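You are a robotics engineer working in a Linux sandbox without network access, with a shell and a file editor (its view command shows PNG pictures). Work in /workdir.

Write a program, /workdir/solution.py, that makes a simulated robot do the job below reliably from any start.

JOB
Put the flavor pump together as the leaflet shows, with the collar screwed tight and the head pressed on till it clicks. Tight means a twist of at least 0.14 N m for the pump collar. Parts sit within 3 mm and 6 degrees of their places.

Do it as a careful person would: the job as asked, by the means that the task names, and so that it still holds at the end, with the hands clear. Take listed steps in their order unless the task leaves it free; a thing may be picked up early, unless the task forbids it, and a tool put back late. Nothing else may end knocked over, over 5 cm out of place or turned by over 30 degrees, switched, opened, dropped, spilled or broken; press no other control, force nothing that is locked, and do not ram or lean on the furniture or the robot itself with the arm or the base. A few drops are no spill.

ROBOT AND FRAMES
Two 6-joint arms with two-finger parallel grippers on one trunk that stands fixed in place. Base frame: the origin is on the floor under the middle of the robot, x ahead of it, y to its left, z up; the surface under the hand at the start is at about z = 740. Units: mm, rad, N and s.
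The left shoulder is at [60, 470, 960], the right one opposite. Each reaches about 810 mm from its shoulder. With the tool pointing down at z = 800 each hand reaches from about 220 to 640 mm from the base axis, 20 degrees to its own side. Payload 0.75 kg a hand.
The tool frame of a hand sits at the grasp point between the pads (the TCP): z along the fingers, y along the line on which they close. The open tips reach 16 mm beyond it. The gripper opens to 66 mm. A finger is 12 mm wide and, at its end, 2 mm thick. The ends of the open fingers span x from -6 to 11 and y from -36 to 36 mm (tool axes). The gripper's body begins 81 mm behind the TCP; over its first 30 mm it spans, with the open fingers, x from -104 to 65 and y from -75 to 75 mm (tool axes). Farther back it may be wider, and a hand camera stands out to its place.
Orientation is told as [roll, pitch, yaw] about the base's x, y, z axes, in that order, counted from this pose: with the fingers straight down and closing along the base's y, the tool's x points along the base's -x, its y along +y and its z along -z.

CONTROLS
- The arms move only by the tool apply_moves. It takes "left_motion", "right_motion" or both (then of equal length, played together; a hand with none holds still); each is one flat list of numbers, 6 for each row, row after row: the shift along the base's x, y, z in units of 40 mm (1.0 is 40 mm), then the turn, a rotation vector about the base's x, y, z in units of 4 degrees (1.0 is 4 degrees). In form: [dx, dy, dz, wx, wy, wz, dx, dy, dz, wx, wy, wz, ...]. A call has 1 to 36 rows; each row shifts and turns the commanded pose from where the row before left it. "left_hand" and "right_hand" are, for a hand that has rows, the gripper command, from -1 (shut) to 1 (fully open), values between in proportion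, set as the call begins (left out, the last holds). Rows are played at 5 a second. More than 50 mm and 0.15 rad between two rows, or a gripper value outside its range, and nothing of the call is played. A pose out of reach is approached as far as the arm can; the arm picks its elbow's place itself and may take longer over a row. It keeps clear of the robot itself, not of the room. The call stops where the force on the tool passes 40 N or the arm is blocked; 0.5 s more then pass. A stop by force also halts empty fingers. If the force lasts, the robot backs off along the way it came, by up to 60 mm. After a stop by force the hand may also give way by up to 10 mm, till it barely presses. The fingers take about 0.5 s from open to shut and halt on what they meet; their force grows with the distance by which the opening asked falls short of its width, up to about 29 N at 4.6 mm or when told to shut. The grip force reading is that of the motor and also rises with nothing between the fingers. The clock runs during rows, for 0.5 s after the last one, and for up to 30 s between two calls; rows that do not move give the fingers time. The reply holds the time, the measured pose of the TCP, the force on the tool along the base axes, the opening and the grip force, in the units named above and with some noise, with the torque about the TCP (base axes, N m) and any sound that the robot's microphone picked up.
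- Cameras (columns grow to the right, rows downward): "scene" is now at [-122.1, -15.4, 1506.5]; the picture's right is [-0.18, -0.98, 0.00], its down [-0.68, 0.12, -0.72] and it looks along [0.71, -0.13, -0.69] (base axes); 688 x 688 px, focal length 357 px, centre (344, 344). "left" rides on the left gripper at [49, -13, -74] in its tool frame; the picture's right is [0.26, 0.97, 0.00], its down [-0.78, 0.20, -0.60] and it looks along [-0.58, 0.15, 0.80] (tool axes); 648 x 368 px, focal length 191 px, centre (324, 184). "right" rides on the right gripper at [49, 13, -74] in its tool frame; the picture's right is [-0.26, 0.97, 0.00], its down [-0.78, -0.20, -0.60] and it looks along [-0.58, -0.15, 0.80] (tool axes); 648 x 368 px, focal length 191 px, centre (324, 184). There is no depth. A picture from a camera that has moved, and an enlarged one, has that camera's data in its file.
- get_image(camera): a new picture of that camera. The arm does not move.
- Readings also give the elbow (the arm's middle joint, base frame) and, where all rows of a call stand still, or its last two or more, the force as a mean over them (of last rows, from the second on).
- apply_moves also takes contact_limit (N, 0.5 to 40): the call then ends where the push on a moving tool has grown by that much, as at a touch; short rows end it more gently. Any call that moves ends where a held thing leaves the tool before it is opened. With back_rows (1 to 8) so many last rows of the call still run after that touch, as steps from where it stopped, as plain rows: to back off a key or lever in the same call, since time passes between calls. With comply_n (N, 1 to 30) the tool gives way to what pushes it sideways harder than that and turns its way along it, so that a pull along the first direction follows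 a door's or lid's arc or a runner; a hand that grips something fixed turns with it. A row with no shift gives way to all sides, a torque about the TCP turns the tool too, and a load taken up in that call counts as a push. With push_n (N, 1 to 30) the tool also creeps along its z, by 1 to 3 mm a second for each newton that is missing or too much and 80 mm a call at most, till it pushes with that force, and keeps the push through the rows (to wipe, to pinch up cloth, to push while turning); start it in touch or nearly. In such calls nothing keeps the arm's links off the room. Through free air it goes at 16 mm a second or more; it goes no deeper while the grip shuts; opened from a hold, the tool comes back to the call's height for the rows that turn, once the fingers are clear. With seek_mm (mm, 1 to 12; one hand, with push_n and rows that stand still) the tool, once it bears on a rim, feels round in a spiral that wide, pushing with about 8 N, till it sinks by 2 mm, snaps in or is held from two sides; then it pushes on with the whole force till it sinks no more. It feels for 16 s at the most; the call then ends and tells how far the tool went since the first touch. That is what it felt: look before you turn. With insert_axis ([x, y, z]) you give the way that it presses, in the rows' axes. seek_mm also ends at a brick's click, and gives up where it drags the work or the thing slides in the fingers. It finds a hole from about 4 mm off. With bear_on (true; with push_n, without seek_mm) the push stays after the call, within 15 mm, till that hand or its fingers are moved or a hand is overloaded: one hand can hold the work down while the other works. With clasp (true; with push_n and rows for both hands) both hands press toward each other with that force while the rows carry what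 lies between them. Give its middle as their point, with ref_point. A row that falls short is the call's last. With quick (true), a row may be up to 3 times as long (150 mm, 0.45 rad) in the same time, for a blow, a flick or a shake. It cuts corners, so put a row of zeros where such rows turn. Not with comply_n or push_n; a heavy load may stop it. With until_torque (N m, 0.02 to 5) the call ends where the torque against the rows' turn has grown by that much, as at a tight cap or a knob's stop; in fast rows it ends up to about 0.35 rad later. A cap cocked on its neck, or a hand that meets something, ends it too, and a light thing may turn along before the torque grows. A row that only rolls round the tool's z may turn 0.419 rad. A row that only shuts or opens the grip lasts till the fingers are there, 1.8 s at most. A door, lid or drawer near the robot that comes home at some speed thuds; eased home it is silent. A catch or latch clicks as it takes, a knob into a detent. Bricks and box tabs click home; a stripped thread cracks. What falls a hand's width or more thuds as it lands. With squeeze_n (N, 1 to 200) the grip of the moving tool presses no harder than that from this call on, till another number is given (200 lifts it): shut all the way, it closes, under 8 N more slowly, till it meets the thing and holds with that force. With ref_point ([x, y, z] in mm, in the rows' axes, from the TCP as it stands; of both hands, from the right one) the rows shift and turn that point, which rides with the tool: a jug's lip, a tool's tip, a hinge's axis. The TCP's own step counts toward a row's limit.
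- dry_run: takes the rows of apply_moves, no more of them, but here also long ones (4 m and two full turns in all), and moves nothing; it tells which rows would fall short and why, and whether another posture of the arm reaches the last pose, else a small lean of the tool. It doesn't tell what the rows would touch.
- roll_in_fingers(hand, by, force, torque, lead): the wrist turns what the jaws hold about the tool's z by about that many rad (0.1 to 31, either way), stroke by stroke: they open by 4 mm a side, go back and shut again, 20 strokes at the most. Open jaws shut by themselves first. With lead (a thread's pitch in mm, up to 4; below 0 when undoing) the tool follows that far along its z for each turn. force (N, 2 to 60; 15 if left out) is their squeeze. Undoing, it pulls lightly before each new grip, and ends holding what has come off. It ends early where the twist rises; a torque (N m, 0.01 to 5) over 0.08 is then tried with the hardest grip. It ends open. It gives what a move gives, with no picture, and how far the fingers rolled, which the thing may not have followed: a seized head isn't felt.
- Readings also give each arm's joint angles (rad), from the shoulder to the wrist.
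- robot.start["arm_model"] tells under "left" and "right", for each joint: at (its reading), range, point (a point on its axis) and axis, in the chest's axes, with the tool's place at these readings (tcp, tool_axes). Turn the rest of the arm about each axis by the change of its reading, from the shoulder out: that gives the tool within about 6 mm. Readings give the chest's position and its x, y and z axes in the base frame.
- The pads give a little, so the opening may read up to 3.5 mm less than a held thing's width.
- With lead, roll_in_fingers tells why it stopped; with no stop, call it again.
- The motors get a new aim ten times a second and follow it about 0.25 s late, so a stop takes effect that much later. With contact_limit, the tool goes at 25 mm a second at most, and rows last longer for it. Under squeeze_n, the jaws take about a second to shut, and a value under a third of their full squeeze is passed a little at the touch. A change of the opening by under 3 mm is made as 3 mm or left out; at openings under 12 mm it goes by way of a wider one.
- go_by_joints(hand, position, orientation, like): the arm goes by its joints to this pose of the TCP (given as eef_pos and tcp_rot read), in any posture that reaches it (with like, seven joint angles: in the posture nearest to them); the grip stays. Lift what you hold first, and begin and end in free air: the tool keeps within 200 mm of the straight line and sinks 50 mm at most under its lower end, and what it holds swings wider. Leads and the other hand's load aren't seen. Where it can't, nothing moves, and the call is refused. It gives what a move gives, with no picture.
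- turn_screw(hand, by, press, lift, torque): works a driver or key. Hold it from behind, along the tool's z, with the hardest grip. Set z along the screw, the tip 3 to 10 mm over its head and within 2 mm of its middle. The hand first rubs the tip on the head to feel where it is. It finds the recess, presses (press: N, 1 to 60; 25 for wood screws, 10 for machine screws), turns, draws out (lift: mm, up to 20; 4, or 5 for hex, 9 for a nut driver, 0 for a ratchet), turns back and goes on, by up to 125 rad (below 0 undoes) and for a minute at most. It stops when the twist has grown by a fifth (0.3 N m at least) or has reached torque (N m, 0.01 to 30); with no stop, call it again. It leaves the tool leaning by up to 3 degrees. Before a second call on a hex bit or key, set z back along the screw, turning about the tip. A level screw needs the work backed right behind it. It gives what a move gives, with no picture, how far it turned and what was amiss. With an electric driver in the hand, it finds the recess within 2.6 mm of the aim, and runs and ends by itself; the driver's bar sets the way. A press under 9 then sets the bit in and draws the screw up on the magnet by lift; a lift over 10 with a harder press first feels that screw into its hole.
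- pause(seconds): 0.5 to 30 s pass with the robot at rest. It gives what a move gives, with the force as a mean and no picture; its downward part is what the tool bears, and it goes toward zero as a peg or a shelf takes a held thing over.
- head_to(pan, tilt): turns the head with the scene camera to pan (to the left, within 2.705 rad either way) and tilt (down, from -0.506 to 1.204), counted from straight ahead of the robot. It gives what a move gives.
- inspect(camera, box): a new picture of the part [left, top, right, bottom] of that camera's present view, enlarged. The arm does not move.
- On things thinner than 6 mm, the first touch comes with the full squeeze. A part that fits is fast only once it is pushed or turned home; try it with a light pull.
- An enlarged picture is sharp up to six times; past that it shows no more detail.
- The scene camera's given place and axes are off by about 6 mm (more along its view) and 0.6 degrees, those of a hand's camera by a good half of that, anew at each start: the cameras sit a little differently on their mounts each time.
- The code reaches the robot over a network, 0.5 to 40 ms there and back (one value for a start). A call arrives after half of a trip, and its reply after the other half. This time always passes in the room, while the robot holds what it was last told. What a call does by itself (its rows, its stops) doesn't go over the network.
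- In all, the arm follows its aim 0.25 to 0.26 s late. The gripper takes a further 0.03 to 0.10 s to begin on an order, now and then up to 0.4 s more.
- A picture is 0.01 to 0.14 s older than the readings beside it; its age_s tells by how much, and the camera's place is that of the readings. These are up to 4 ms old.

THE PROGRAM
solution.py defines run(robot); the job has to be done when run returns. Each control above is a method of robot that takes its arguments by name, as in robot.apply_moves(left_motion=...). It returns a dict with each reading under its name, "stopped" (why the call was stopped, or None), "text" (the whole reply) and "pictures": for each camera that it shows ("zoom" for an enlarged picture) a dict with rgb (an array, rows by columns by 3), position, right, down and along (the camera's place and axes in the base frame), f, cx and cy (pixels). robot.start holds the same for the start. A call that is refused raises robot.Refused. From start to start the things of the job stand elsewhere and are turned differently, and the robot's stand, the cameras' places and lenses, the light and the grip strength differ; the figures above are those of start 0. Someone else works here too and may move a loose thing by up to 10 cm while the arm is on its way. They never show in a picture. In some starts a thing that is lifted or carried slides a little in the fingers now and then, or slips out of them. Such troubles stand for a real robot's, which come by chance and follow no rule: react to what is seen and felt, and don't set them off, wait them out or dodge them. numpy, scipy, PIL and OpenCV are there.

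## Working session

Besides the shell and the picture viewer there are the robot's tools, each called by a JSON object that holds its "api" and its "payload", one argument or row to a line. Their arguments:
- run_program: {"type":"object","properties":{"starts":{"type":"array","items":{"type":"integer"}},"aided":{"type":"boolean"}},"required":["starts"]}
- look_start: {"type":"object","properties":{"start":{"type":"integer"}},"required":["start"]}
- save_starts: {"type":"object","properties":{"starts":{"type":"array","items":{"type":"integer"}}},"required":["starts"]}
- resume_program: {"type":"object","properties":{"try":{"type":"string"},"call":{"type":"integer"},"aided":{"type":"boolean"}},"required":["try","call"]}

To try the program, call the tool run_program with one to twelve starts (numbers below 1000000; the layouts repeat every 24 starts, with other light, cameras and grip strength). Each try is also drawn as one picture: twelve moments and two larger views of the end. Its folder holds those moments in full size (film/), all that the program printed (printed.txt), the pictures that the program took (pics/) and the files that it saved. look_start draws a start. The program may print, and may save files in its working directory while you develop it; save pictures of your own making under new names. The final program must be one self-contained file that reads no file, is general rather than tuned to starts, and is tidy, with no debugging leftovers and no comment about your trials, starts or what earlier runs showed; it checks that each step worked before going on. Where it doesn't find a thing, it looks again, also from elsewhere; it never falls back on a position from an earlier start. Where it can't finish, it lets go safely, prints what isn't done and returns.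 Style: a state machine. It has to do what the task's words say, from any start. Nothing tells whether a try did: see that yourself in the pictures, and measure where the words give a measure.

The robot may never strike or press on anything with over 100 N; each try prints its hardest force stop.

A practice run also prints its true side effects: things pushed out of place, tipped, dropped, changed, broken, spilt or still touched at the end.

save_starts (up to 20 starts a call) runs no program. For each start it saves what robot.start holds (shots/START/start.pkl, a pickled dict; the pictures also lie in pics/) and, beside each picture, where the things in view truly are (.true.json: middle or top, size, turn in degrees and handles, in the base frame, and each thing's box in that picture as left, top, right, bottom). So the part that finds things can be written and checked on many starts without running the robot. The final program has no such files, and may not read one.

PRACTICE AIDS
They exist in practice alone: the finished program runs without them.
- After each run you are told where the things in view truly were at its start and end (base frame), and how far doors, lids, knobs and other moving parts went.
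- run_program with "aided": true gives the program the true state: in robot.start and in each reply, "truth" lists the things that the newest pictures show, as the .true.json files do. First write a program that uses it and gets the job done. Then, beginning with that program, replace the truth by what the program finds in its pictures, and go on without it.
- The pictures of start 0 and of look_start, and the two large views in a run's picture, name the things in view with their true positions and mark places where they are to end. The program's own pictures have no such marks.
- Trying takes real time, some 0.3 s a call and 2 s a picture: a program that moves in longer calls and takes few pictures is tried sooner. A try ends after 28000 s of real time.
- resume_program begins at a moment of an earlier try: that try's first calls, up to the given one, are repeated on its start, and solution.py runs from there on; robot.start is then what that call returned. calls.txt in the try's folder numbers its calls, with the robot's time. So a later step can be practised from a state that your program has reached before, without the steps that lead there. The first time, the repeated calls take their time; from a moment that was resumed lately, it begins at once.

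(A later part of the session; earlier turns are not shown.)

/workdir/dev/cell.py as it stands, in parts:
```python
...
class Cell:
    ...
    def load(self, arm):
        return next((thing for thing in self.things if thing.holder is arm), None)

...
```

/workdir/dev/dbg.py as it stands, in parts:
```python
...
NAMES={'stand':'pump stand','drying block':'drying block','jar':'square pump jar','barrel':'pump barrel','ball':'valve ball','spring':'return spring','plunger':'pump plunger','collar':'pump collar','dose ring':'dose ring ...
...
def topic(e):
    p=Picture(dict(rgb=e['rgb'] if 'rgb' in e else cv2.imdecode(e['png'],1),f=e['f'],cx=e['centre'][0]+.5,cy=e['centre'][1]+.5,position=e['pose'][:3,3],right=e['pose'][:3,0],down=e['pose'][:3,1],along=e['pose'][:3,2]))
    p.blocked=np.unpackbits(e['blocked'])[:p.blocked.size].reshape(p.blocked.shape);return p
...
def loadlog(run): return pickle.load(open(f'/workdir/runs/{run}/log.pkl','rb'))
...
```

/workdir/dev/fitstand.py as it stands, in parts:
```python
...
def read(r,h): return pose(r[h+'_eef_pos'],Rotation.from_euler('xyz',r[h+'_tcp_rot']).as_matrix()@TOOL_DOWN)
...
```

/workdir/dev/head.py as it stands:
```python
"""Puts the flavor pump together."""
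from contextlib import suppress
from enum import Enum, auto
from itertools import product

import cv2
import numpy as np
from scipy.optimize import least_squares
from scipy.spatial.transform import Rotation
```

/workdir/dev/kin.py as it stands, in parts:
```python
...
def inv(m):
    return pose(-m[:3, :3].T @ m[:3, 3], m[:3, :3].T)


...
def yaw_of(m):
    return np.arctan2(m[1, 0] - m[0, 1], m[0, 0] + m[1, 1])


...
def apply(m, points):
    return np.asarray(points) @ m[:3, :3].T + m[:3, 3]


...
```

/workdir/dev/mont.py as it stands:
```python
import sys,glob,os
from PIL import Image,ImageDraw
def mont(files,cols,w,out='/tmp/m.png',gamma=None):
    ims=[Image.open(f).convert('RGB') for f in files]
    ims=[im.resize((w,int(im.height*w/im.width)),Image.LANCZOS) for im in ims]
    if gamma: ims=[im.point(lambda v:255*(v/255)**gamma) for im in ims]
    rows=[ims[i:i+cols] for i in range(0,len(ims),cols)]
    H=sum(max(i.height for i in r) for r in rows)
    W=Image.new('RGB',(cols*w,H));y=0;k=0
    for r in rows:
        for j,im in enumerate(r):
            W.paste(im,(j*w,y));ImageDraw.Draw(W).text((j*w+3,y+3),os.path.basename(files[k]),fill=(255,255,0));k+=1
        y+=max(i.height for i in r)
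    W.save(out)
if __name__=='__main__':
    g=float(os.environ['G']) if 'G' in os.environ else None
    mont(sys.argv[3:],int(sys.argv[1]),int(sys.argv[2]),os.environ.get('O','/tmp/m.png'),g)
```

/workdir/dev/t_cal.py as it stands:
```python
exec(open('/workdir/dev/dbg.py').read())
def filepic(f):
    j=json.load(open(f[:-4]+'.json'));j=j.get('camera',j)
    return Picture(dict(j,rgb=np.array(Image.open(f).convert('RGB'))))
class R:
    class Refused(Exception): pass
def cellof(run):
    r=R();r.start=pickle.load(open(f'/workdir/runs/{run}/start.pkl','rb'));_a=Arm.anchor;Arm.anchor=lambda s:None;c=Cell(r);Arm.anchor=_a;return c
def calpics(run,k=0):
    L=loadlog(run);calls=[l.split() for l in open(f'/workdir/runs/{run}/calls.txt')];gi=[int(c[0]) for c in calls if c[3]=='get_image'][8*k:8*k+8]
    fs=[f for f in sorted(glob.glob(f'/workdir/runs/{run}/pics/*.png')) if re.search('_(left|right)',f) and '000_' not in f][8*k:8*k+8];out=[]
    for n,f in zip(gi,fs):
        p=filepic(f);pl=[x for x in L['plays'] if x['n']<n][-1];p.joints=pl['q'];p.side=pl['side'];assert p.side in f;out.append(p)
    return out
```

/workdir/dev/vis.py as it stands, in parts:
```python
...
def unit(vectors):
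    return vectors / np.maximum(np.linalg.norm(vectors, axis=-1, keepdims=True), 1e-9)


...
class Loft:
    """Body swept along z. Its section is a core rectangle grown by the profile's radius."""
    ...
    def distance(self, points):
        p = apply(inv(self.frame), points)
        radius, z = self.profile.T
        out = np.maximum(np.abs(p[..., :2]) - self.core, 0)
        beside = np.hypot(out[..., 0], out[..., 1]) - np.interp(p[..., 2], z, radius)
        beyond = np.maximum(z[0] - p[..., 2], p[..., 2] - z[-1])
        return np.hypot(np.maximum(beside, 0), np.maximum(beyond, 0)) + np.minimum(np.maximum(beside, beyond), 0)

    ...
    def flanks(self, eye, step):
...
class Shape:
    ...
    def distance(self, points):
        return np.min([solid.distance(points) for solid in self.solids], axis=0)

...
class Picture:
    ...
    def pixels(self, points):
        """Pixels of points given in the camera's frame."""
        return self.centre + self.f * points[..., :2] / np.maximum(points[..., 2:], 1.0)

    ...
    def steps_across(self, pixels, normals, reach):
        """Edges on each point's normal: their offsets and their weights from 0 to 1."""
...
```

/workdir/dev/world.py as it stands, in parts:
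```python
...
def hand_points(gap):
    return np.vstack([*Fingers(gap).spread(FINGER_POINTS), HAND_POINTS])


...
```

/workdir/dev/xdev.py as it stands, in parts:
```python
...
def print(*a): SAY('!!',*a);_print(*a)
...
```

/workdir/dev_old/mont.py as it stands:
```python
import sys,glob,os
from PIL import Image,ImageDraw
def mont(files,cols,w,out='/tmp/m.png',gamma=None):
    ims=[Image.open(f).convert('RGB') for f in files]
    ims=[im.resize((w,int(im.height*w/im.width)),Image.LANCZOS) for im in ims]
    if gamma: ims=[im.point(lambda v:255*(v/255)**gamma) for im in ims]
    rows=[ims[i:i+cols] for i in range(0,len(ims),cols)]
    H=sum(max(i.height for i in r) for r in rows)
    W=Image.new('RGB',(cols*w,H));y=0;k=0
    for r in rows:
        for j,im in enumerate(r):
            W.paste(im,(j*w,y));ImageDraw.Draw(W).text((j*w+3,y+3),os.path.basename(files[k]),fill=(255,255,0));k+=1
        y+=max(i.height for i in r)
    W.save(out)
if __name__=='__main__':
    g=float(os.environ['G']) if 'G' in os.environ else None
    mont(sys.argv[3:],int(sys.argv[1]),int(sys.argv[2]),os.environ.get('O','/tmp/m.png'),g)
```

View /tmp/m.png

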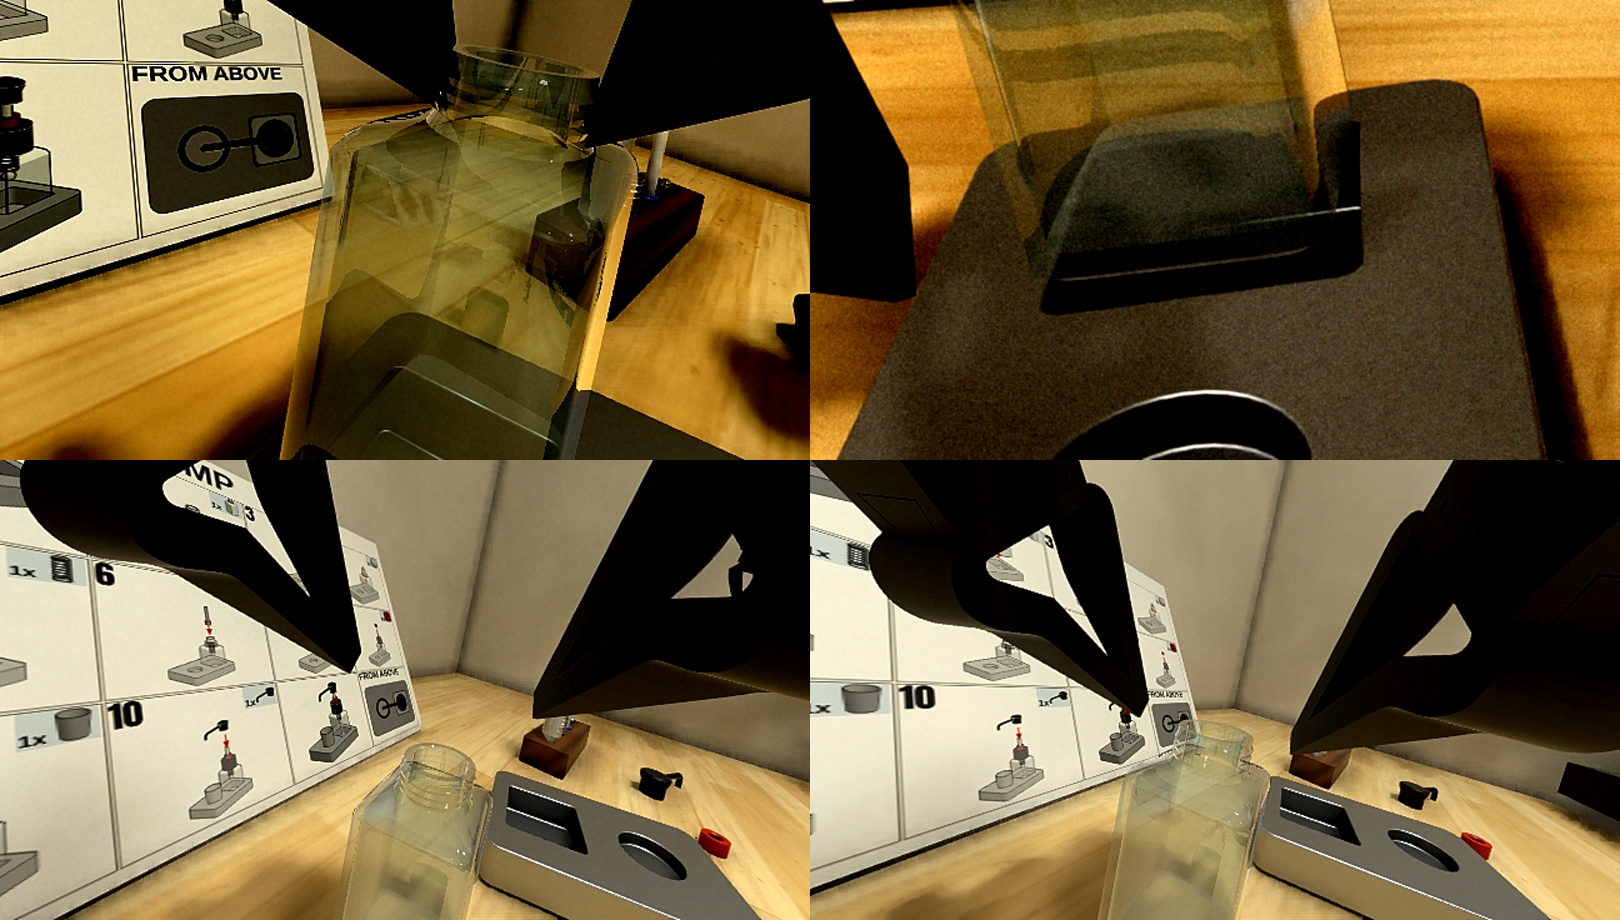

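```bash
cd /workdir; python3 - <<'E'
exec(open('/workdir/dev/dbg.py').read())
runs=['025_start1','025_start2']+[f'026_start{s}' for s in (24,29,32,33,34,36,30)]
for r,run in enumerate(runs):
    L=loadlog(run)['log'];E=[e for e in L if e['tag']=='insert jar'][2:4];line=run[-7:]
    for k,e in enumerate(E):
        p=topic(e);F=e['frames'][0];eye=inv(F)[:3,3]
        body=Loft([(6,8),(6,72)],core=(22,22))
        for j,(pts,tan) in enumerate(list(body.flanks(eye,1.5))[:2]):
            out=unit(np.cross(tan,eye-pts));out*=np.sign((out*pts*[1,1,0]).sum(1))[:,None]
            px=p.pixels(apply(F,pts));d=p.pixels(apply(F,pts+out))-px;sc=np.linalg.norm(d,axis=1);ok=((px>25)&(px<p.size-25)).all(1)
            if ok.sum()<4: line+=' | -';continue
            o,w=p.steps_across(px[ok],unit(d[ok]),30);o=o/sc[ok,None];g=np.arange(-7,5,.1)
            h=np.array([(w*np.exp(-.5*((o-x)/.3)**2)).max(1).mean() for x in g])
            pk=[i for i in range(1,len(g)-1) if h[i]>h[i-1] and h[i]>=h[i+1] and h[i]>0.2]
            line+=' | '+' '.join('%.1f(%d)'%(g[i],h[i]*100) for i in pk)
    print(line)
E
```

```text
_start1 | -3.7(54) -3.4(46) -2.6(33) -0.6(60) -0.0(64) | -4.5(51) -3.9(45) -3.4(32) -0.0(54) | -3.8(89) -2.5(39) -0.0(79) | -5.6(35) -4.9(84) -4.4(71) -0.0(74)
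_start2 | -4.7(44) -3.8(41) -1.4(42) -0.5(65) -0.0(61) | -4.0(41) -3.0(22) -1.1(26) -0.0(53) | -4.9(37) -4.1(83) -0.1(78) | -6.6(20) -3.7(40) -2.1(27) -0.9(79) -0.0(95) 2.7(21) 3.1(20)
start24 | -3.6(39) -2.2(20) -0.7(42) -0.0(38) | -3.6(58) -0.7(55) 0.1(46) | -4.0(70) -0.6(81) -0.0(80) | -5.3(48) -4.0(56) -2.2(48) -1.0(72) -0.4(77)
start29 | -4.6(25) -3.9(43) -0.6(39) -0.0(41) | -4.3(35) -3.3(27) -0.0(49) | -3.9(64) -1.1(80) -0.5(88) -0.0(74) | -4.1(60) -0.0(77)
start32 | -4.3(36) -3.0(36) -0.1(62) | -3.7(39) -2.8(31) -1.9(29) -0.1(47) | -4.1(90) -0.1(78) | -4.2(53) -2.9(33) -2.0(43) -0.9(40) -0.3(45)
start33 | -4.4(26) -3.0(37) 0.1(41) | -3.5(45) -0.1(42) 0.5(45) | -5.0(22) -4.2(63) -0.8(70) -0.2(41) | -4.2(40) -1.3(55) -0.3(85) 0.2(78)
start34 | -6.4(29) -5.5(47) -4.5(26) -3.0(22) -0.0(60) | -3.9(38) -3.2(27) -2.2(21) -0.0(48) | -4.9(32) -3.7(61) -2.0(26) -0.0(69) | -4.4(22) -3.8(22) -3.4(27) -0.3(83)
start36 | -3.5(45) -0.2(34) | -2.6(54) -0.0(54) | -6.8(93) -0.6(73) | -4.5(52) -4.0(65) -1.1(39) -0.0(64)
start30 | -5.1(26) -4.0(51) -1.0(30) 0.1(46) | -2.7(51) -1.4(28) -0.1(65) 2.6(62) | -5.0(20) -1.0(92) -0.3(57) | -1.4(27) -0.1(52) 0.8(45) 4.2(47)
```

```bash
cd /workdir/runs; grep -n -A24 "^PICK cup" 026_start37/say.txt | head -44 | cut -c1-170; grep -n -B6 -A3 "stop right" 026_start33/say.txt | cut -c1-190
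```

```text
179:PICK cup call 1421 t 1862 cpu 52
180-  plan left 2.04 35.0 
181-    110 cup [0.62] [ 2.8 -4.6  2.8 -0.1  0.7  0. ]
182-    111 cup [0.62 0.66] [ 0.1  0.4  0.5 -0.   0.9  0. ]
183-  gripped [-0.28 -0.9  -1.17] 43.6
184-INSERT cup call 1454 t 1904 cpu 53
185-    113 cup [0.27 0.55 0.23 0.64] [ 0.7  1.2  1.1  0.6  4.7 -0.3] [-0.8  2.   1.4 -0.3  0.1 -0.3]
186-!! Setback: the cup isn't where it should be
187-RECOVER cup call 1460 t 1918 cpu 54
188-SURVEY cup call 1462 t 1920 cpu 54
189-INSERT cup call 1467 t 1934 cpu 54
190-    115 cup [0.26 0.54 0.31 0.64] [ 1.3  1.2  0.5  0.8  5.7 -0.4] [-0.2  2.   1.2 -0.2  0.1 -0.2]
191-!! Setback: the cup isn't where it should be
192-RECOVER cup call 1473 t 1950 cpu 55
193-SURVEY cup call 1475 t 1952 cpu 55
194-INSERT cup call 1480 t 1966 cpu 55
195-    117 cup [0.22 0.54 0.14 0.66] [ 1.7  0.4  0.6 -0.4 -1.  -0. ] [-0.3  1.8  1.3 -0.2  0.2 -0.2]
196-!! Setback: the cup isn't where it should be
197-RECOVER cup call 1486 t 1982 cpu 56
198-SURVEY cup call 1488 t 1984 cpu 56
199-INSERT cup call 1493 t 1998 cpu 56
200-    119 cup [0.22 0.52 0.15 0.66] [ 2.6 -0.3 -1.6 -0.7  1.7  0.1] [ 0.   1.9  0.8 -0.2  0.2 -0.2]
201-!! Setback: the cup isn't where it should be
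202-RECOVER cup call 1499 t 2014 cpu 57
203-SURVEY cup call 1501 t 2016 cpu 57
86-    44 collar [0.78] [-0.1 -0.1  0.3 -0.2 -0.4 -0. ]
87-SURVEY collar call 444 t 638 cpu 30
88-PICK collar call 448 t 646 cpu 31
89-  plan right 6.23 50.0 
90-    45 collar [0.78] [ 0.4 -4.5  2.7  0.2  0.3  0. ]
91-    46 collar [0.78 0.73] [0.1 0.1 0.2 0.3 0.3 0. ]
92:  stop right stopped in row 2 (right hand): the force on the tool passed its limit at 40 N (the readings are from after the stop); the commanded pose is now the measured one  [342.84 113.
93-!! Setback: the right arm was stopped
94-RECOVER collar call 485 t 691 cpu 32
95-SURVEY collar call 490 t 697 cpu 32
```

```bash
cd /workdir; python3 dev/mont.py 3 500 runs/026_start37/v/11[1-3]*.jpg runs/026_start37/v/11[6-7]*.jpg runs/026_start33/v/046*.jpg; python3 - <<'E'
exec(open('/workdir/dev/dbg.py').read())
L=loadlog('026_start33')
for p in L['plays']:
    if 468<p['n']<488: print(p['n'],p['rows'],p['tool'][:3,3],p['q'],1e3*(p['aim']-p['q']),np.array(p['force']),round(p['push'],1),p['gap'])
T=np.array([t for t in L['trace'] if len(t)==10]);i=[p['trace'] for p in L['plays'] if p['n']==484 or p['n']==485][0];print(np.array(L['trace'][i-10:i]))
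E
```

```text
469 2 [340.84 111.01 798.01] [ 1.21  0.9   1.28 -1.09  0.54  1.64] [  4.41 -17.05 -20.43  -9.9    4.82   7.16] [-0.4 -2.9  0. ] -0.7 59.0
470 2 [340.91 110.74 798.05] [ 1.21  0.9   1.28 -1.09  0.54  1.64] [  4.03 -17.14 -20.96 -12.63   1.84   9.37] [-0.2 -1.7 -0.1] -0.5 59.0
471 2 [341.05 112.65 799.47] [ 1.21  0.9   1.28 -1.11  0.53  1.65] [  4.24 -16.81 -22.53   5.1    7.08  -5.22] [0.3 1.8 0. ] 0.4 59.0
472 7 [344.21 114.04 784.9 ] [ 1.23  0.97  1.21 -1.11  0.61  1.65] [  7.68   6.93 -19.65  10.44   7.64  13.46] [-0.4 -4.   6.4] 4.7 59.0
473 2 [343.77 113.75 784.63] [ 1.23  0.97  1.21 -1.11  0.62  1.65] [ 9.31 13.97 -7.22 13.29  3.45 27.81] [1.5 0.9 9.2] 8.7 59.0
474 2 [342.66 113.47 783.53] [ 1.23  0.97  1.21 -1.11  0.62  1.63] [ 9.99 20.76 -3.97 10.83 -2.09 58.66] [ 0.4 -1.9 13.2] 11.3 59.0
475 2 [342.6  114.09 783.59] [ 1.23  0.97  1.21 -1.12  0.62  1.63] [10.79 27.74 -4.19 24.84 -0.43 68.15] [ 2.5  3.8 14.9] 14.4 59.2
476 2 [342.26 113.97 783.19] [ 1.23  0.97  1.21 -1.11  0.62  1.62] [11.28 34.11 -1.88 27.79 -1.21 86.43] [ 1.8  0.5 18.8] 16.9 59.2
477 2 [342.27 113.88 783.2 ] [ 1.23  0.97  1.21 -1.11  0.62  1.62] [11.44 40.41 -0.15 34.26 -2.99 99.32] [ 0.5 -0.1 22. ] 19.6 59.2
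478 2 [342.35 113.97 783.29] [ 1.23  0.97  1.21 -1.11  0.62  1.63] [ 11.98  46.93   1.47  40.77  -3.55 111.57] [ 3.4  2.2 24.1] 22.3 59.2
479 2 [342.28 114.43 783.15] [ 1.23  0.97  1.21 -1.11  0.61  1.63] [ 13.15  53.38   2.76  48.14   0.22 124.21] [ 2.4  2.3 28.6] 26.1 59.2
480 2 [342.5  114.13 783.21] [ 1.23  0.97  1.2  -1.11  0.62  1.62] [ 13.27  58.14   8.66  48.36  -2.41 138.65] [ 2.1  2.3 29.9] 27.3 59.2
481 2 [342.51 114.11 783.18] [ 1.23  0.97  1.21 -1.1   0.62  1.62] [ 14.87  64.93  10.68  50.37  -2.23 151.28] [ 3.1 -0.1 34.7] 31.1 59.2
482 2 [342.61 114.11 783.18] [ 1.23  0.97  1.2  -1.1   0.62  1.62] [ 15.95  70.89  13.53  54.75  -2.11 163.76] [ 2.9  2.8 35.4] 32.5 59.0
483 2 [342.71 113.63 783.13] [ 1.23  0.97  1.2  -1.1   0.62  1.62] [ 16.39  76.33  17.67  56.21  -6.9  176.5 ] [ 1.7  0.3 37.1] 33.2 59.0
485 2 [340.73 113.64 783.22] [ 1.23  0.97  1.21 -1.1   0.62  1.61] [  9.05 -15.36   5.68   5.2   -4.58  30.91] [2.3 3.7 5.3] 5.7 59.2
487 5 [ 369.18  402.57 1032.72] [ 0.21 -0.3   2.    0.06  1.15  0.07] [ -0.13 -10.3   -9.7    1.17   0.12   3.43] [1.2 0.1 0.3] -0.1 65.6
[[  0.    -1.75  -1.38  -6.6   11.26   1.    20.76   3.   -38.     0.96]
 [  0.    -1.71  -2.01  -6.67  14.44   1.    27.74   3.   -38.     0.96]
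 [  0.    -1.36  -1.88  -6.26  16.87   1.    34.11   3.   -38.     0.96]
 [  0.    -1.37  -1.79  -6.27  19.63   1.    40.41   3.   -38.     0.96]
 [  0.    -1.45  -1.89  -6.37  22.33   1.    46.93   3.   -38.     0.96]
 [  0.    -1.37  -2.36  -6.22  26.14   1.    53.38   3.   -38.     0.96]
 [  0.    -1.59  -2.05  -6.27  27.28   1.    58.14   3.   -38.     0.96]
 [  0.    -1.59  -2.03  -6.25  31.11   1.    64.93   3.   -38.     0.96]
 [  0.    -1.69  -2.03  -6.25  32.49   1.    70.89   3.   -38.     0.96]
 [  0.    -1.79  -1.55  -6.19  33.15   1.    76.33   3.   -38.     0.96]]
```

View /tmp/m.png

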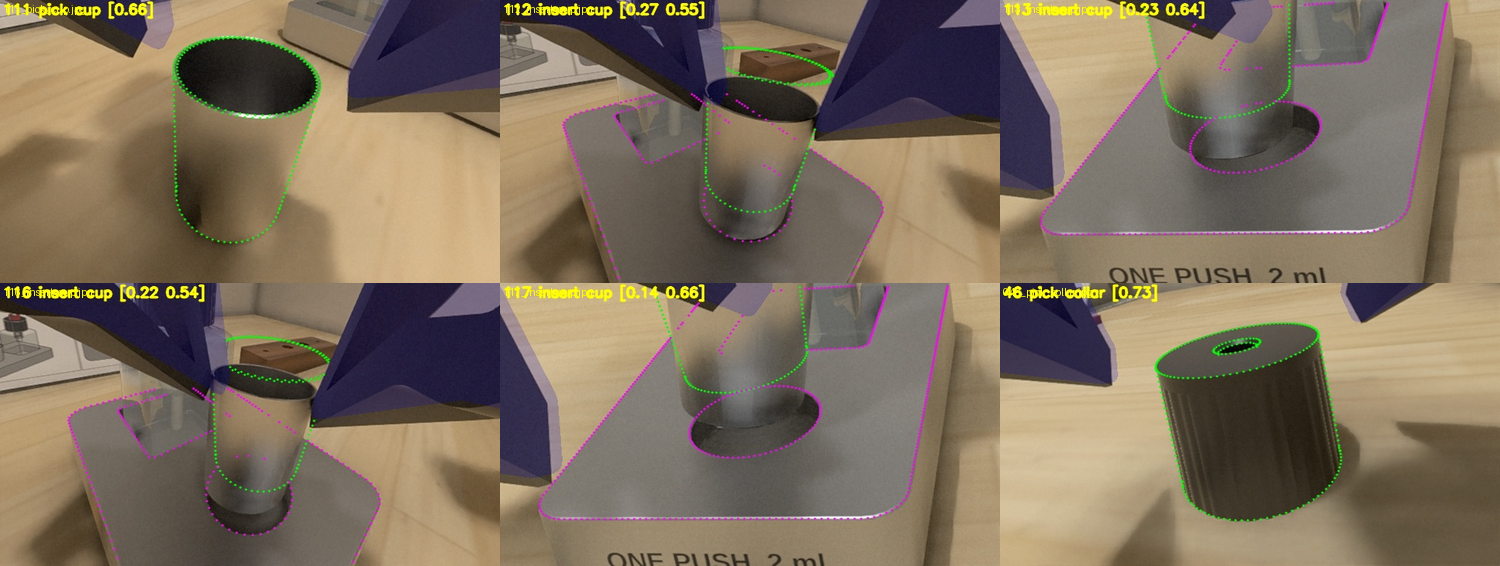

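```bash
cd /workdir; python3 - <<'E'
exec(open('/workdir/dev/t_cal.py').read())
run='026_start33';L=loadlog(run);c=cellof(run);ck=pickle.load(open(f'runs/{run}/ck/485.pkl','rb'))
p=[p for p in L['plays'] if p['n']==483][0];T=p['tool'];print(T,p['torque'],p['force'])
pts=hand_points(59);W=apply(T,pts)
for t,(P,h,b,g) in zip(c.things,ck['things']):
    d=t.shape.distance(apply(inv(P),W));print(t.name,P[:3,3],round(np.degrees(yaw_of(P))),round(d.min(),1),pts[d.argmin()])
print(W[:,2].min(),pts[W[:,2].argmin()])
tr=[e for e in L['log'] if e['tag']=='overview' and e['call']>485][0]['truth']
for k,v in tr.items(): print(k,v['centre'],v['yaw'])
E
sed -n 95,103p runs/026_start33/say.txt | cut -c1-150; ls runs/026_start33/film
```

```text
[[ -0.53  -0.52   0.67 342.71]
 [ -0.35   0.85   0.39 113.63]
 [ -0.77  -0.02  -0.64 783.13]
 [  0.     0.     0.     1.  ]] [-2.62, 0.55, 0.23] [1.7, 0.3, 37.1]
stand [567.25 -54.2  740.74] -82 152.1 [ -6.08 -40.53  -9.26]
drying block [ 575.23 -262.32  740.57] -81 287.9 [  9.87 -75.   -81.  ]
collar [342.52 112.94 742.85] 0 7.9 [  6.54 -30.27  10.08]
head [ 487.89 -320.54  740.  ] 5 360.6 [ 35. -75. -81.]
dose ring [ 466.09 -151.85  740.  ] 0 218.7 [ 35. -75. -81.]
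jar [611.33 -50.28 747.57] -82 240.5 [-26. -58. -47.]
cup [378.69  38.99 740.  ] 0 15.6 [ 16. -58. -36.]
barrel [608.89 -46.66 759.88] -82 256.2 [-35. -75. -81.]
ball [610.57 -47.11 797.05] -82 273.1 [-11.5  -40.58 -12.81]
spring [610.6  -46.56 811.93] -82 265.7 [-26. -58. -47.]
plunger [609.71 -46.82 849.72] -82 265.3 [-26. -58. -47.]
767.6751161054535 [ 5.  31.5 17. ]
pump stand [569.0, -60.0, 755.0] -82.0
square pump jar [610.0, -53.0, 800.0] -82.0
pump barrel [610.0, -53.0, 814.0] -28.0
valve ball [610.0, -53.0, 803.0] -137.0
return spring [611.0, -52.0, 830.0] 3.0
pump plunger [610.0, -52.0, 886.0] 7.0
dose ring [468.0, -157.0, 747.0] -127.0
dosing cup [315.0, 22.0, 766.0] -67.0
pump collar [348.0, 112.0, 757.0] -74.0
pump head [491.0, -357.0, 754.0] 5.0
hub cap [468.0, 445.0, 748.0] -90.0
wing nut [463.0, 515.0, 750.0] -20.0
crank grip [543.0, 460.0, 760.0] -90.0
drying block [574.0, -269.0, 757.0] -81.0
churn crank [545.0, 562.0, 754.0] -85.0
churn bridge [628.0, 515.0, 746.0] -93.0
flavor pump leaflet [810.0, -120.0, 873.0] -85.0
SURVEY collar call 490 t 697 cpu 32
  found cup 1.37 [312.15  26.86 740.  ] 0.0
PICK collar call 495 t 708 cpu 33
  plan left 6.21 40.0 [ 400. -120.]
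    47 collar [0.81] [ 2.3  4.5 -1.8 -0.2  0.   0. ]
    48 collar [0.8  0.81] [-0.1  0.2 -0.1 -0.2  0.1  0. ]
  gripped [ 0.62  0.05 -1.06] 43.6
SET_DOWN collar call 512 t 738 cpu 39
    49 collar [0.76] [-0.7 -0.2  0.7 -0.1 -0.2 -0. ]
00_0s.png
01_59s.png
02_102s.png
03_162s.png
04_269s.png
05_373s.png
06_586s.png
07_773s.png
08_952s.png
09_1181s.png
10_1386s.png
11_1644s.png
```

```bash
cd /workdir; python3 - <<'E'
exec(open('/workdir/dev/dbg.py').read())
for run in ['025_start1','025_start2','025_start7']+[f'026_start{s}' for s in (24,27,28,29,30,31,32,33,34,35,36,37)]:
    L=loadlog(run);last={};out=[]
    for e in L['log']:
        if e['tag']!='overview': continue
        for k,v in e['truth'].items():
            c=np.array(v['centre'])
            if k in last and 8<np.linalg.norm(c-last[k]) and abs(c[2]-last[k][2])<4: out.append(f"{k}@{e['call']} {last[k][:2]}->{c[:2]}")
            last[k]=c
    print(run,'; '.join(out))
E
grep -n "gripped\|INSERT" -A1 runs/026_start3[0234679]/say.txt runs/026_start29/say.txt| grep -A1 INSERT | grep -v "INSERT\|^--" | awk '{$1=substr($1,15,2);print}' | sed 's/\] \[/|/g' | awk -F'|' '{split($2,a," "); m=0; for(i=1;i<=3;i++){v=a[i]<0?-a[i]:a[i]; if(v>m)m=v}; r=0; for(i=4;i<=6;i++){v=a[i]<0?-a[i]:a[i]; if(v>r)r=v}; if(m>2||r>3) print $1"|"$2}' | head -40
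```

```text
025_start1 
025_start2 square pump jar@86 [647. 117.]->[341.   2.]; pump collar@508 [471. 123.]->[343.   2.]
025_start7 
026_start24 
026_start27 
026_start28 
026_start29 pump collar@466 [508. 266.]->[344.  61.]
026_start30 
026_start31 
026_start32 
026_start33 wing nut@27 [463. 590.]->[463. 515.]; wing nut@108 [463. 515.]->[463. 590.]; wing nut@208 [463. 590.]->[463. 515.]; pump collar@446 [573.  93.]->[348. 112.]; dosing cup@493 [381.  34.]->[315.  22.]; pump collar@525 [348. 112.]->[ 406. -125.]
026_start34 
026_start35 
026_start36 pump collar@498 [539. 216.]->[342.  -1.]
026_start37 
30 3 jar [0.39 0.65 0.45 0.61| 2.4 1.1 -0.1 0.5 2. 2.2
30 31 jar [0.37 0.61 0.44 0.62|-1.4 -0.3 -1.6 0.4 -3.4 -0.7
30 45 jar [0.46 0.56 0.52 0.64|-2.9 -1.2 -0.1 0.3 -2. -4.4
30 74 spring [0.38 0.6 0.37 0.74|-0.4 0.4 4.3 0. 2.1 -0. 
32 39 spring [0.39 0.58 0.44 0.72| 0.3 -0.1 2.7 -0.5 -1.5 -0.1
32 87 head [0.84 0.61 0.82 0.82|-1.6 0. 0.2 -0.3 -0.2 4.4
33 29 spring [0.37 0.48 0.52 0.57| 0.7 -0.1 2.2 -0.3 3.6 0.1
33 37 plunger [0.63 0.5 0.59 0.62| 2.1 -0.3 -0.5 -0.3 0.4 0. 
34 12 barrel [0.56 nan 0.61 0.49| 0. -0. -2.8 0.3 0.8 -0. 
34 68 spring [0.41 0.69 0.43 0.71|-0.8 -0. 4.5 -0.1 -0.2 -0. 
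36 35 spring [0.3 0.67 0.57 0.7 |-1.5 0.2 3.3 0.1 0.2 -0. 
37 73 spring [0.44 0.64 0.39 0.75|-0.8 0. 3.6 -0.1 0. -0. 
37 113 cup [0.27 0.55 0.23 0.64| 0.7 1.2 1.1 0.6 4.7 -0.3
37 115 cup [0.26 0.54 0.31 0.64| 1.3 1.2 0.5 0.8 5.7 -0.4
37 119 cup [0.22 0.52 0.15 0.66| 2.6 -0.3 -1.6 -0.7 1.7 0.1
37 121 cup [0.24 0.54 0.17 0.67| 2.4 -0.3 -2.7 -0.2 -1.4 -0. 
37 123 cup [0.33 0.55 0.18 0.68| 1.5 -0.8 -3.1 -0. -3.2 -0. 
29 29 spring [0.34 0.56 0.47 0.69| 0.3 -0.3 2.4 0.2 1.6 -0. 
```

```bash
cd /workdir/runs; grep -B5 "Setback: the spring" 026_start30/say.txt 026_start34/say.txt | cut -c10-150; grep -B4 "Setback: the ball" 026_start34/say.txt | cut -c1-150;  grep -A16 -m1 "^PICK barrel" 026_start34/say.txt | cut -c1-150; grep -B4 "get down" 026_start29/say.txt | cut -c1-150; grep -B6 -A1 "sit right" 026_start32/say.txt | cut -c1-150; grep -h spring 026_start*/say.txt 025*/say.txt | grep -v "[A-Z]\|truth" | awk 'NF<=10' | head -30
```

```text
30/say.txt-PICK spring call 717 t 847 cpu 32
30/say.txt-  plan right 3.4 40.0 
30/say.txt-    67 block [0.92] [ 0.6 -1.7 -0.4 -0.2  0.   0.3]
30/say.txt-    68 spring [0.46] [ 5.6  1.1 -0.2 -0.  -0.1  0. ]
30/say.txt-    69 spring [0.49 0.18] [ 0.2  0.4  0.5  0.  -0.1 -0. ]
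30/say.txt:!! Setback: the spring isn't where it was

34/say.txt-PICK spring call 759 t 890 cpu 30
34/say.txt-  plan right 3.39 40.0 
34/say.txt-    61 block [0.91] [-0.7 -0.3 -0.3 -0.1  0.  -0.1]
34/say.txt-    62 spring [0.75] [ 8.6  2.   1.5  0.1 -0.  -0. ]
34/say.txt-    63 spring [0.86 0.18] [ 0.3  0.4 -0.5  0.1  0.1 -0. ]
34/say.txt:!! Setback: the spring isn't where it was
    53 ball [0.84 0.87] [-0.1  0.2  0.   0.   0.   0. ]
  gripped [-1.06 -0.33 -0.47] 10.2
INSERT ball call 718 t 826 cpu 27
    55 ball [ nan 0.72  nan 0.7 ] [0. 0. 0. 0. 0. 0.] [ 0.6 -1.   0.6  0.2  0.1 -0. ]
!! Setback: the ball isn't where it should be
PICK barrel call 107 t 174 cpu 12
  plan right 4.81 45.0 
    8 block [0.85] [-0.6  3.3  0.4  0.  -0.  -0. ]
    9 barrel [0.66] [-0.7 -0.7  1.3  0.3 -0.2 -0. ]
    10 barrel [0.66 0.66] [ 0.2  0.1  0.2  0.4 -0.3 -0. ]
  gripped [-0.58  0.71 -1.14] 23.5
INSERT barrel call 146 t 219 cpu 13
    12 barrel [0.56  nan 0.61 0.49] [ 0.  -0.  -2.8  0.3  0.8 -0. ] [ 0.8  1.1 -1.6  0.2  0.3  0.7]
    14 barrel [0.64  nan 0.54 0.47] [-0.1 -0.1  0.  -0.   0.   0. ] [-0.1  0.4  0.1  0.1  0.1  0. ]
  sunk 35.9 [-0.2  -1.84] 4.73 23.5
    16 barrel [0.61  nan 0.56 0.49] [ 0.  0. -0. -0.  0.  0.] [-0.7  0.7 -0.  -0.  -0.  -0. ]
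  sunk 35.99 [-0.72 -1.07] 4.93 23.5
    18 barrel [0.58  nan 0.56 0.48] [ 0.   0.   0.   0.1  0.2 -0. ] [-0.7  0.5  0.2  0.1  0.1  0.1]
  sunk 34.86 [-0.9  -1.55] 3.96 23.5
    20 barrel [0.6   nan 0.58 0.47] [ 0.1 -0.1 -0.   0.   0.2 -0. ] [ 0.1 -0.2 -0.1  0.1 -0.   0.1]
  sunk 36.01 [ 1.27 -1.15] 4.93 23.5
    22 barrel [0.61  nan 0.57 0.48] [-0.  -0.   0.   0.1  0.1 -0. ] [-0.1  0.1 -0.1  0.  -0.   0.1]
PICK dose ring call 805 t 1164 cpu 39
  plan right 4.78 40.0 
    62 ring [0.85] [ 1.   1.1  1.4  0.1 -0.  -0. ]
    63 ring [0.85 0.85] [-0.3 -0.   0.2  0.   0.   0. ]
!! Setback: the fingers didn't get down round the dose ring
    3 jar [0.45 0.57 0.53 0.62] [-0.5  0.1 -0.3  0.  -0.9  3. ] [ 1.5 -0.4 -0.6  0.1 -0.2 -0.4]
    5 jar [0.49 0.61 0.58 0.62] [ 0.   0.1 -0.1 -0.2 -0.2  0.6] [-0.2  0.3 -0.4 -0.  -0.   0. ]
  sunk 18.36 [-3.3   3.53] 4.27 35.3
CHECK jar call 104 t 166 cpu 11
    7 jar [0.42 0.75 0.39 0.73] [-1.4 -0.7  2.6  0.4  0.4 -5.6] [-1.1 -0.4  1.5  0.1  0.1  0.4]
  seated [-0.69  0.02  1.13] [ 0.31  0.32 -6.09]
!! Setback: the jar doesn't sit right
   truth jar [552.0, -39.0, 800.0] [748.0, 853.0] -119.0 0 @ 111
    71 spring [0.39] [-0.1 -0.6  0.1  0.1 -0.   0. ]
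    65 spring [0.47] [-0.3 -1.  -0.9 -0.1  0.1  0. ]
```

```bash
cd /workdir; r=runs/026_start; python3 dev/mont.py 3 500 ${r}34/v/06[1-3]*.jpg ${r}34/v/05[45]*.jpg ${r}34/v/015*.jpg ${r}32/v/00[5-7]*.jpg; python3 - <<'E'
exec(open('/workdir/dev/dbg.py').read())
L=loadlog('026_start29')
P=[p for p in L['plays'] if p['n']>805][:32];print(np.array([t[:7] for t in L['trace'][P[0]['trace']:P[-1]['trace']]])[:26])
tr=[e for e in loadlog('026_start32')['log'] if e['tag']=='overview' and e['call']>100][0]['truth'];print(tr['pump stand'])
E
```

```text
[[  0.     9.13  -3.31 -19.45  -1.46   0.   -13.29]
 [  0.     1.02   0.28  -3.52   0.02   1.    -2.17]
 [  0.     0.28  -0.61  -0.28   0.38   1.    -0.81]
 [  1.     0.28  -0.61 -14.28   0.38   1.    -0.81]
 [  1.     0.37  -0.94 -12.78   2.69   1.    -0.17]
 [  0.     6.53  -3.51 -18.6   -1.29   0.   -14.66]
 [  0.     3.25   0.43  -2.25   0.86   1.    -4.04]
 [  0.    -0.56  -1.65  -3.32  -0.21   0.   -15.71]
 [  0.    -1.21  -0.45  -1.55   0.31   0.   -16.32]
 [  0.    -1.01  -0.17  -1.25   0.64   0.   -15.99]
 [  0.    -0.92  -0.08  -1.05   1.21   0.   -16.23]
 [  0.    -0.52   0.31  -0.65   0.9    0.   -16.11]
 [  0.    -0.32   0.56  -0.35   0.79   0.   -15.51]
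 [  0.    -0.1   -0.16  -0.02   0.53   0.   -15.91]
 [  0.    -0.01  -0.07   0.08   0.17   0.   -15.9 ]
 [  0.     0.2    0.04   0.29  -1.06   0.   -16.04]
 [  0.     0.7   -0.14   0.37   0.39   0.   -15.67]
 [  0.    -0.39  -1.35  -0.51   0.23   0.   -15.58]]
{'name': 'pump stand', 'centre': [516.0, -19.0, 755.0], 'size': [110.0, 170.0, 30.0], 'yaw': -119.0, 'tilt': 0, 'foot_top_z': [740.0, 770.0], 'call': 184}
```

View /tmp/m.png

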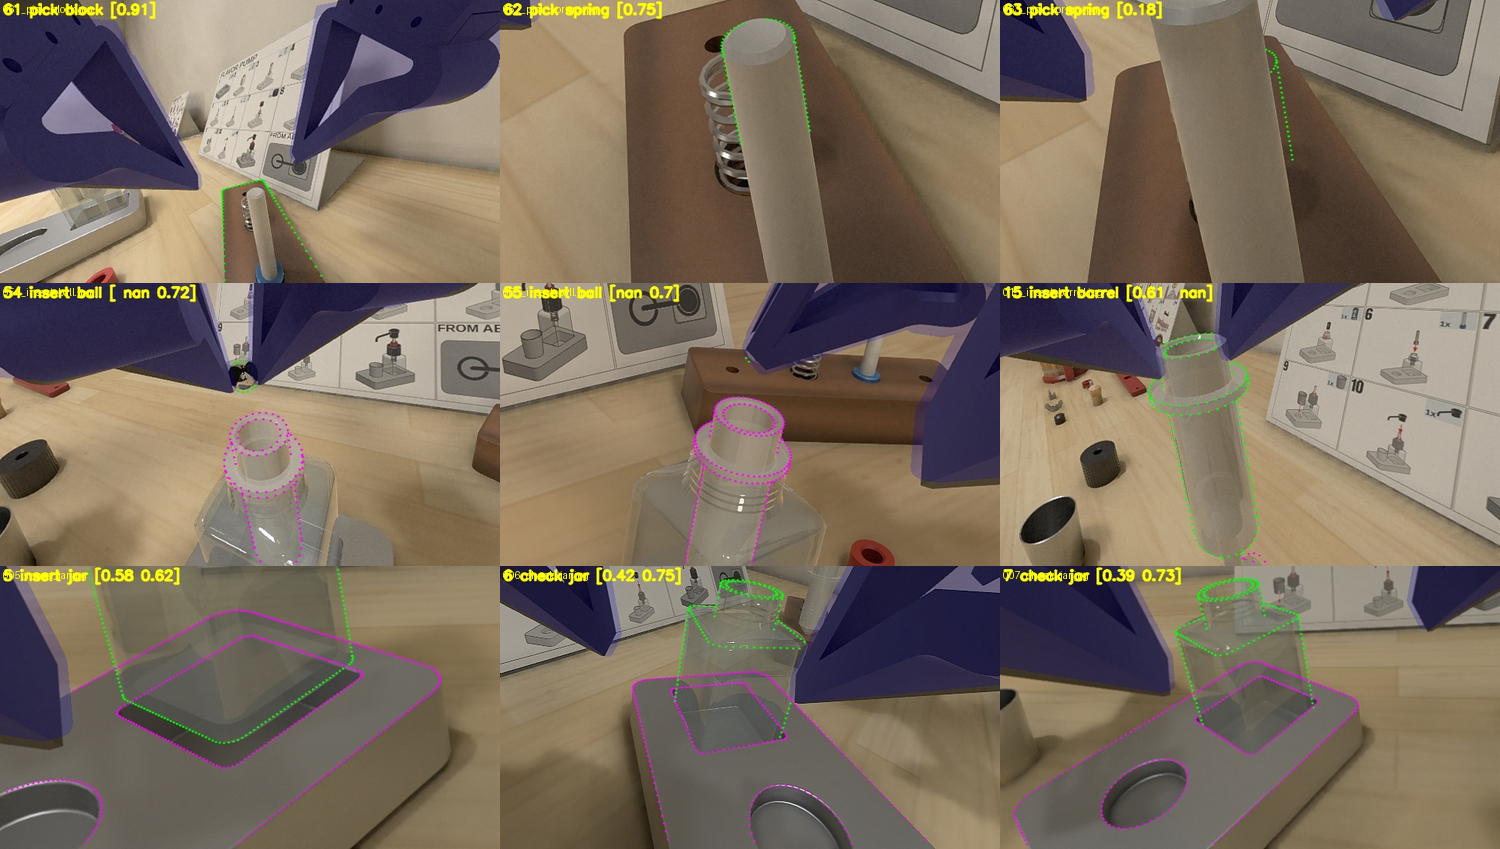

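```bash
cd /workdir
python3 - <<'E'
exec(open('/workdir/dev/dbg.py').read())
rows=[];seqs=[]
for run in ['025_start1','025_start2']+[f'026_start{s}' for s in (24,29,30,32,33,34,36,37)]:
    T=loadlog(run)['trace'];cur=[]
    for t in T+[[0]]:
        if t[0]==1 and (not cur or t[3]>cur[-1][3]-3): cur.append(t)
        else:
            if len(cur)>1: seqs.append(np.array(cur))
            cur=[t] if t[0]==1 else []
free=[];prog=[]
for s in seqs:
    for i in range(1,len(s)):
        if s[-1,3]-s[i,3]>5: free.append(s[i,4]);prog.append(s[i,3]-s[i-1,3])
free=np.array(free);prog=np.array(prog);print(len(seqs),len(free),np.percentile(free,[1,10,50,90,97,99,100]),np.percentile(prog,[1,5,10,25,50,90]))
print('prog when push>2',np.sort(prog[free>2])[:30])
k=0
for s in seqs:
    if s[-1,4]>2.5 and len(s)>4:
        k+=1
        if k%9==0: print(np.diff(s[-5:,3]),s[-5:,4],s[-1,1:4])
s=[t for run in (29,32,36) for t in loadlog(f'026_start{run}')['trace'] if t[0]==0];print(np.percentile([t[4] for t in s],[0,1,50,99,100]))
j=json.load(open(glob.glob('shots/0/pics/*scene.true.json')[0]));j=j if isinstance(j,list) else j['things']
for t in j:
    if t['name'] in NAMES.values(): print({k:v for k,v in t.items() if k!='box'})
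E
```

```text
232 1223 [-1.89 -0.62  0.7   1.56  1.94  2.26  3.33] [-0.67  0.11  0.5   1.3   2.22  4.2 ]
prog when push>2 [-0.33 -0.26  0.3   0.31  0.51  0.71  0.79  0.8   1.1   1.11  1.13  1.22  1.29  1.3   1.41  1.61  1.7   1.89  2.2   2.3   2.39  2.41  2.63  2.67  2.78  3.2   3.6   3.72
  3.92  6.97]
[4.58 1.78 0.1  1.39] [-0.22  1.39  0.1   1.01  3.69] [ -0.4   -0.7  -15.52]
[4.51 3.9  1.49 0.37] [1.89 1.01 0.72 1.22 3.67] [-1.24  0.5  -2.99]
[ 3.4  3.3  1.8 -0.1] [ 0.4  -1.38  0.44  0.46  4.8 ] [ -1.01   1.66 -10.33]
[ 1.02  0.21 -0.09  0.09] [-1.02  2.43  2.41  3.35  4.99] [ -0.57   2.2  -24.59]
[ 0.4  -0.    0.   -0.01] [-1.01  1.63  2.95  3.48  4.2 ] [ -1.     1.24 -26.22]
[2.8  4.29 0.49 0.31] [1.11 0.99 0.21 2.5  5.68] [-0.18 -0.92 -2.37]
[2.6  4.15 0.01 0.1 ] [1.5  1.96 2.13 3.18 6.33] [-0.46 -0.57 -5.72]
[ 2.41  0.59  0.08 -0.2 ] [-1.72 -1.17 -0.34  1.19  6.18] [-3.28 -1.49 -4.92]
[1.23 2.36 2.21 0.06] [0.93 1.1  1.21 1.54 3.97] [-0.65 -0.39 -2.92]
[1.19 2.98 0.3  0.33] [ 0.05  0.35 -0.26  2.71  6.4 ] [  0.33  -1.18 -61.11]
[ 7.62 -0.6   0.17  0.93] [ 0.46 -0.25  1.36  3.19  5.12] [ -0.12  -1.17 -61.41]
[1.71 1.1  0.32 1.17] [1.28 1.23 1.22 3.28 3.87] [  0.08  -0.55 -14.97]
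[4.09 2.21 0.12 0.22] [ 2.4  -0.37  0.77  1.64  5.55] [-1.22  0.01 -9.22]
[ 0.7  -0.03  0.25  0.07] [-1.01 -0.2   0.94  2.92  5.1 ] [ -0.6    3.67 -21.64]
[ 0.16  0.68  0.61 -0.24] [-0.61  0.98  2.13  3.18  5.14] [ -0.55   2.94 -22.36]
[2.7  1.1  5.02 0.13] [1.23 1.83 3.2  1.69 4.43] [ -0.     0.02 -10.54]
[-4.4  -2.83 -0.37  1.59  2.06]
{'name': 'pump stand', 'centre': [537.0, 1.0, 755.0], 'size': [110.0, 170.0, 30.0], 'yaw': -89.0, 'tilt': 0, 'foot_top_z': [740.0, 770.0]}
{'name': 'square pump jar', 'centre': [621.0, 121.0, 792.0], 'size': [56.0, 56.0, 105.0], 'yaw': -82.0, 'tilt': 0, 'foot_top_z': [740.0, 845.0]}
{'name': 'pump barrel', 'centre': [565.0, -218.0, 801.0], 'size': [35.0, 35.0, 110.0], 'yaw': -62.0, 'tilt': 0, 'foot_top_z': [746.0, 856.0]}
{'name': 'return spring', 'centre': [589.0, -262.0, 781.0], 'size': [18.0, 18.0, 38.0], 'yaw': -62.0, 'tilt': 0, 'foot_top_z': [762.0, 800.0]}
{'name': 'pump plunger', 'centre': [610.0, -302.0, 800.0], 'size': [18.0, 18.0, 74.0], 'yaw': -62.0, 'tilt': 0, 'foot_top_z': [763.0, 837.0]}
{'name': 'dose ring', 'centre': [406.0, -75.0, 747.0], 'size': [22.0, 22.0, 14.0], 'yaw': -78.0, 'tilt': 0, 'foot_top_z': [740.0, 754.0]}
{'name': 'dosing cup', 'centre': [458.0, 155.0, 766.0], 'size': [47.0, 46.0, 52.0], 'yaw': -104.0, 'tilt': 0, 'foot_top_z': [740.0, 792.0]}
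{'name': 'pump collar', 'centre': [537.0, 179.0, 757.0], 'size': [45.0, 45.0, 34.0], 'yaw': -117.0, 'tilt': 0, 'foot_top_z': [740.0, 774.0]}
{'name': 'pump head', 'centre': [383.0, -293.0, 754.0], 'size': [34.0, 99.0, 28.0], 'yaw': -10.0, 'tilt': 0, 'foot_top_z': [740.0, 768.0]}
{'name': 'drying block', 'centre': [598.0, -279.0, 757.0], 'size': [190.0, 60.0, 34.0], 'yaw': -62.0, 'tilt': 0, 'foot_top_z': [740.0, 774.0]}
```

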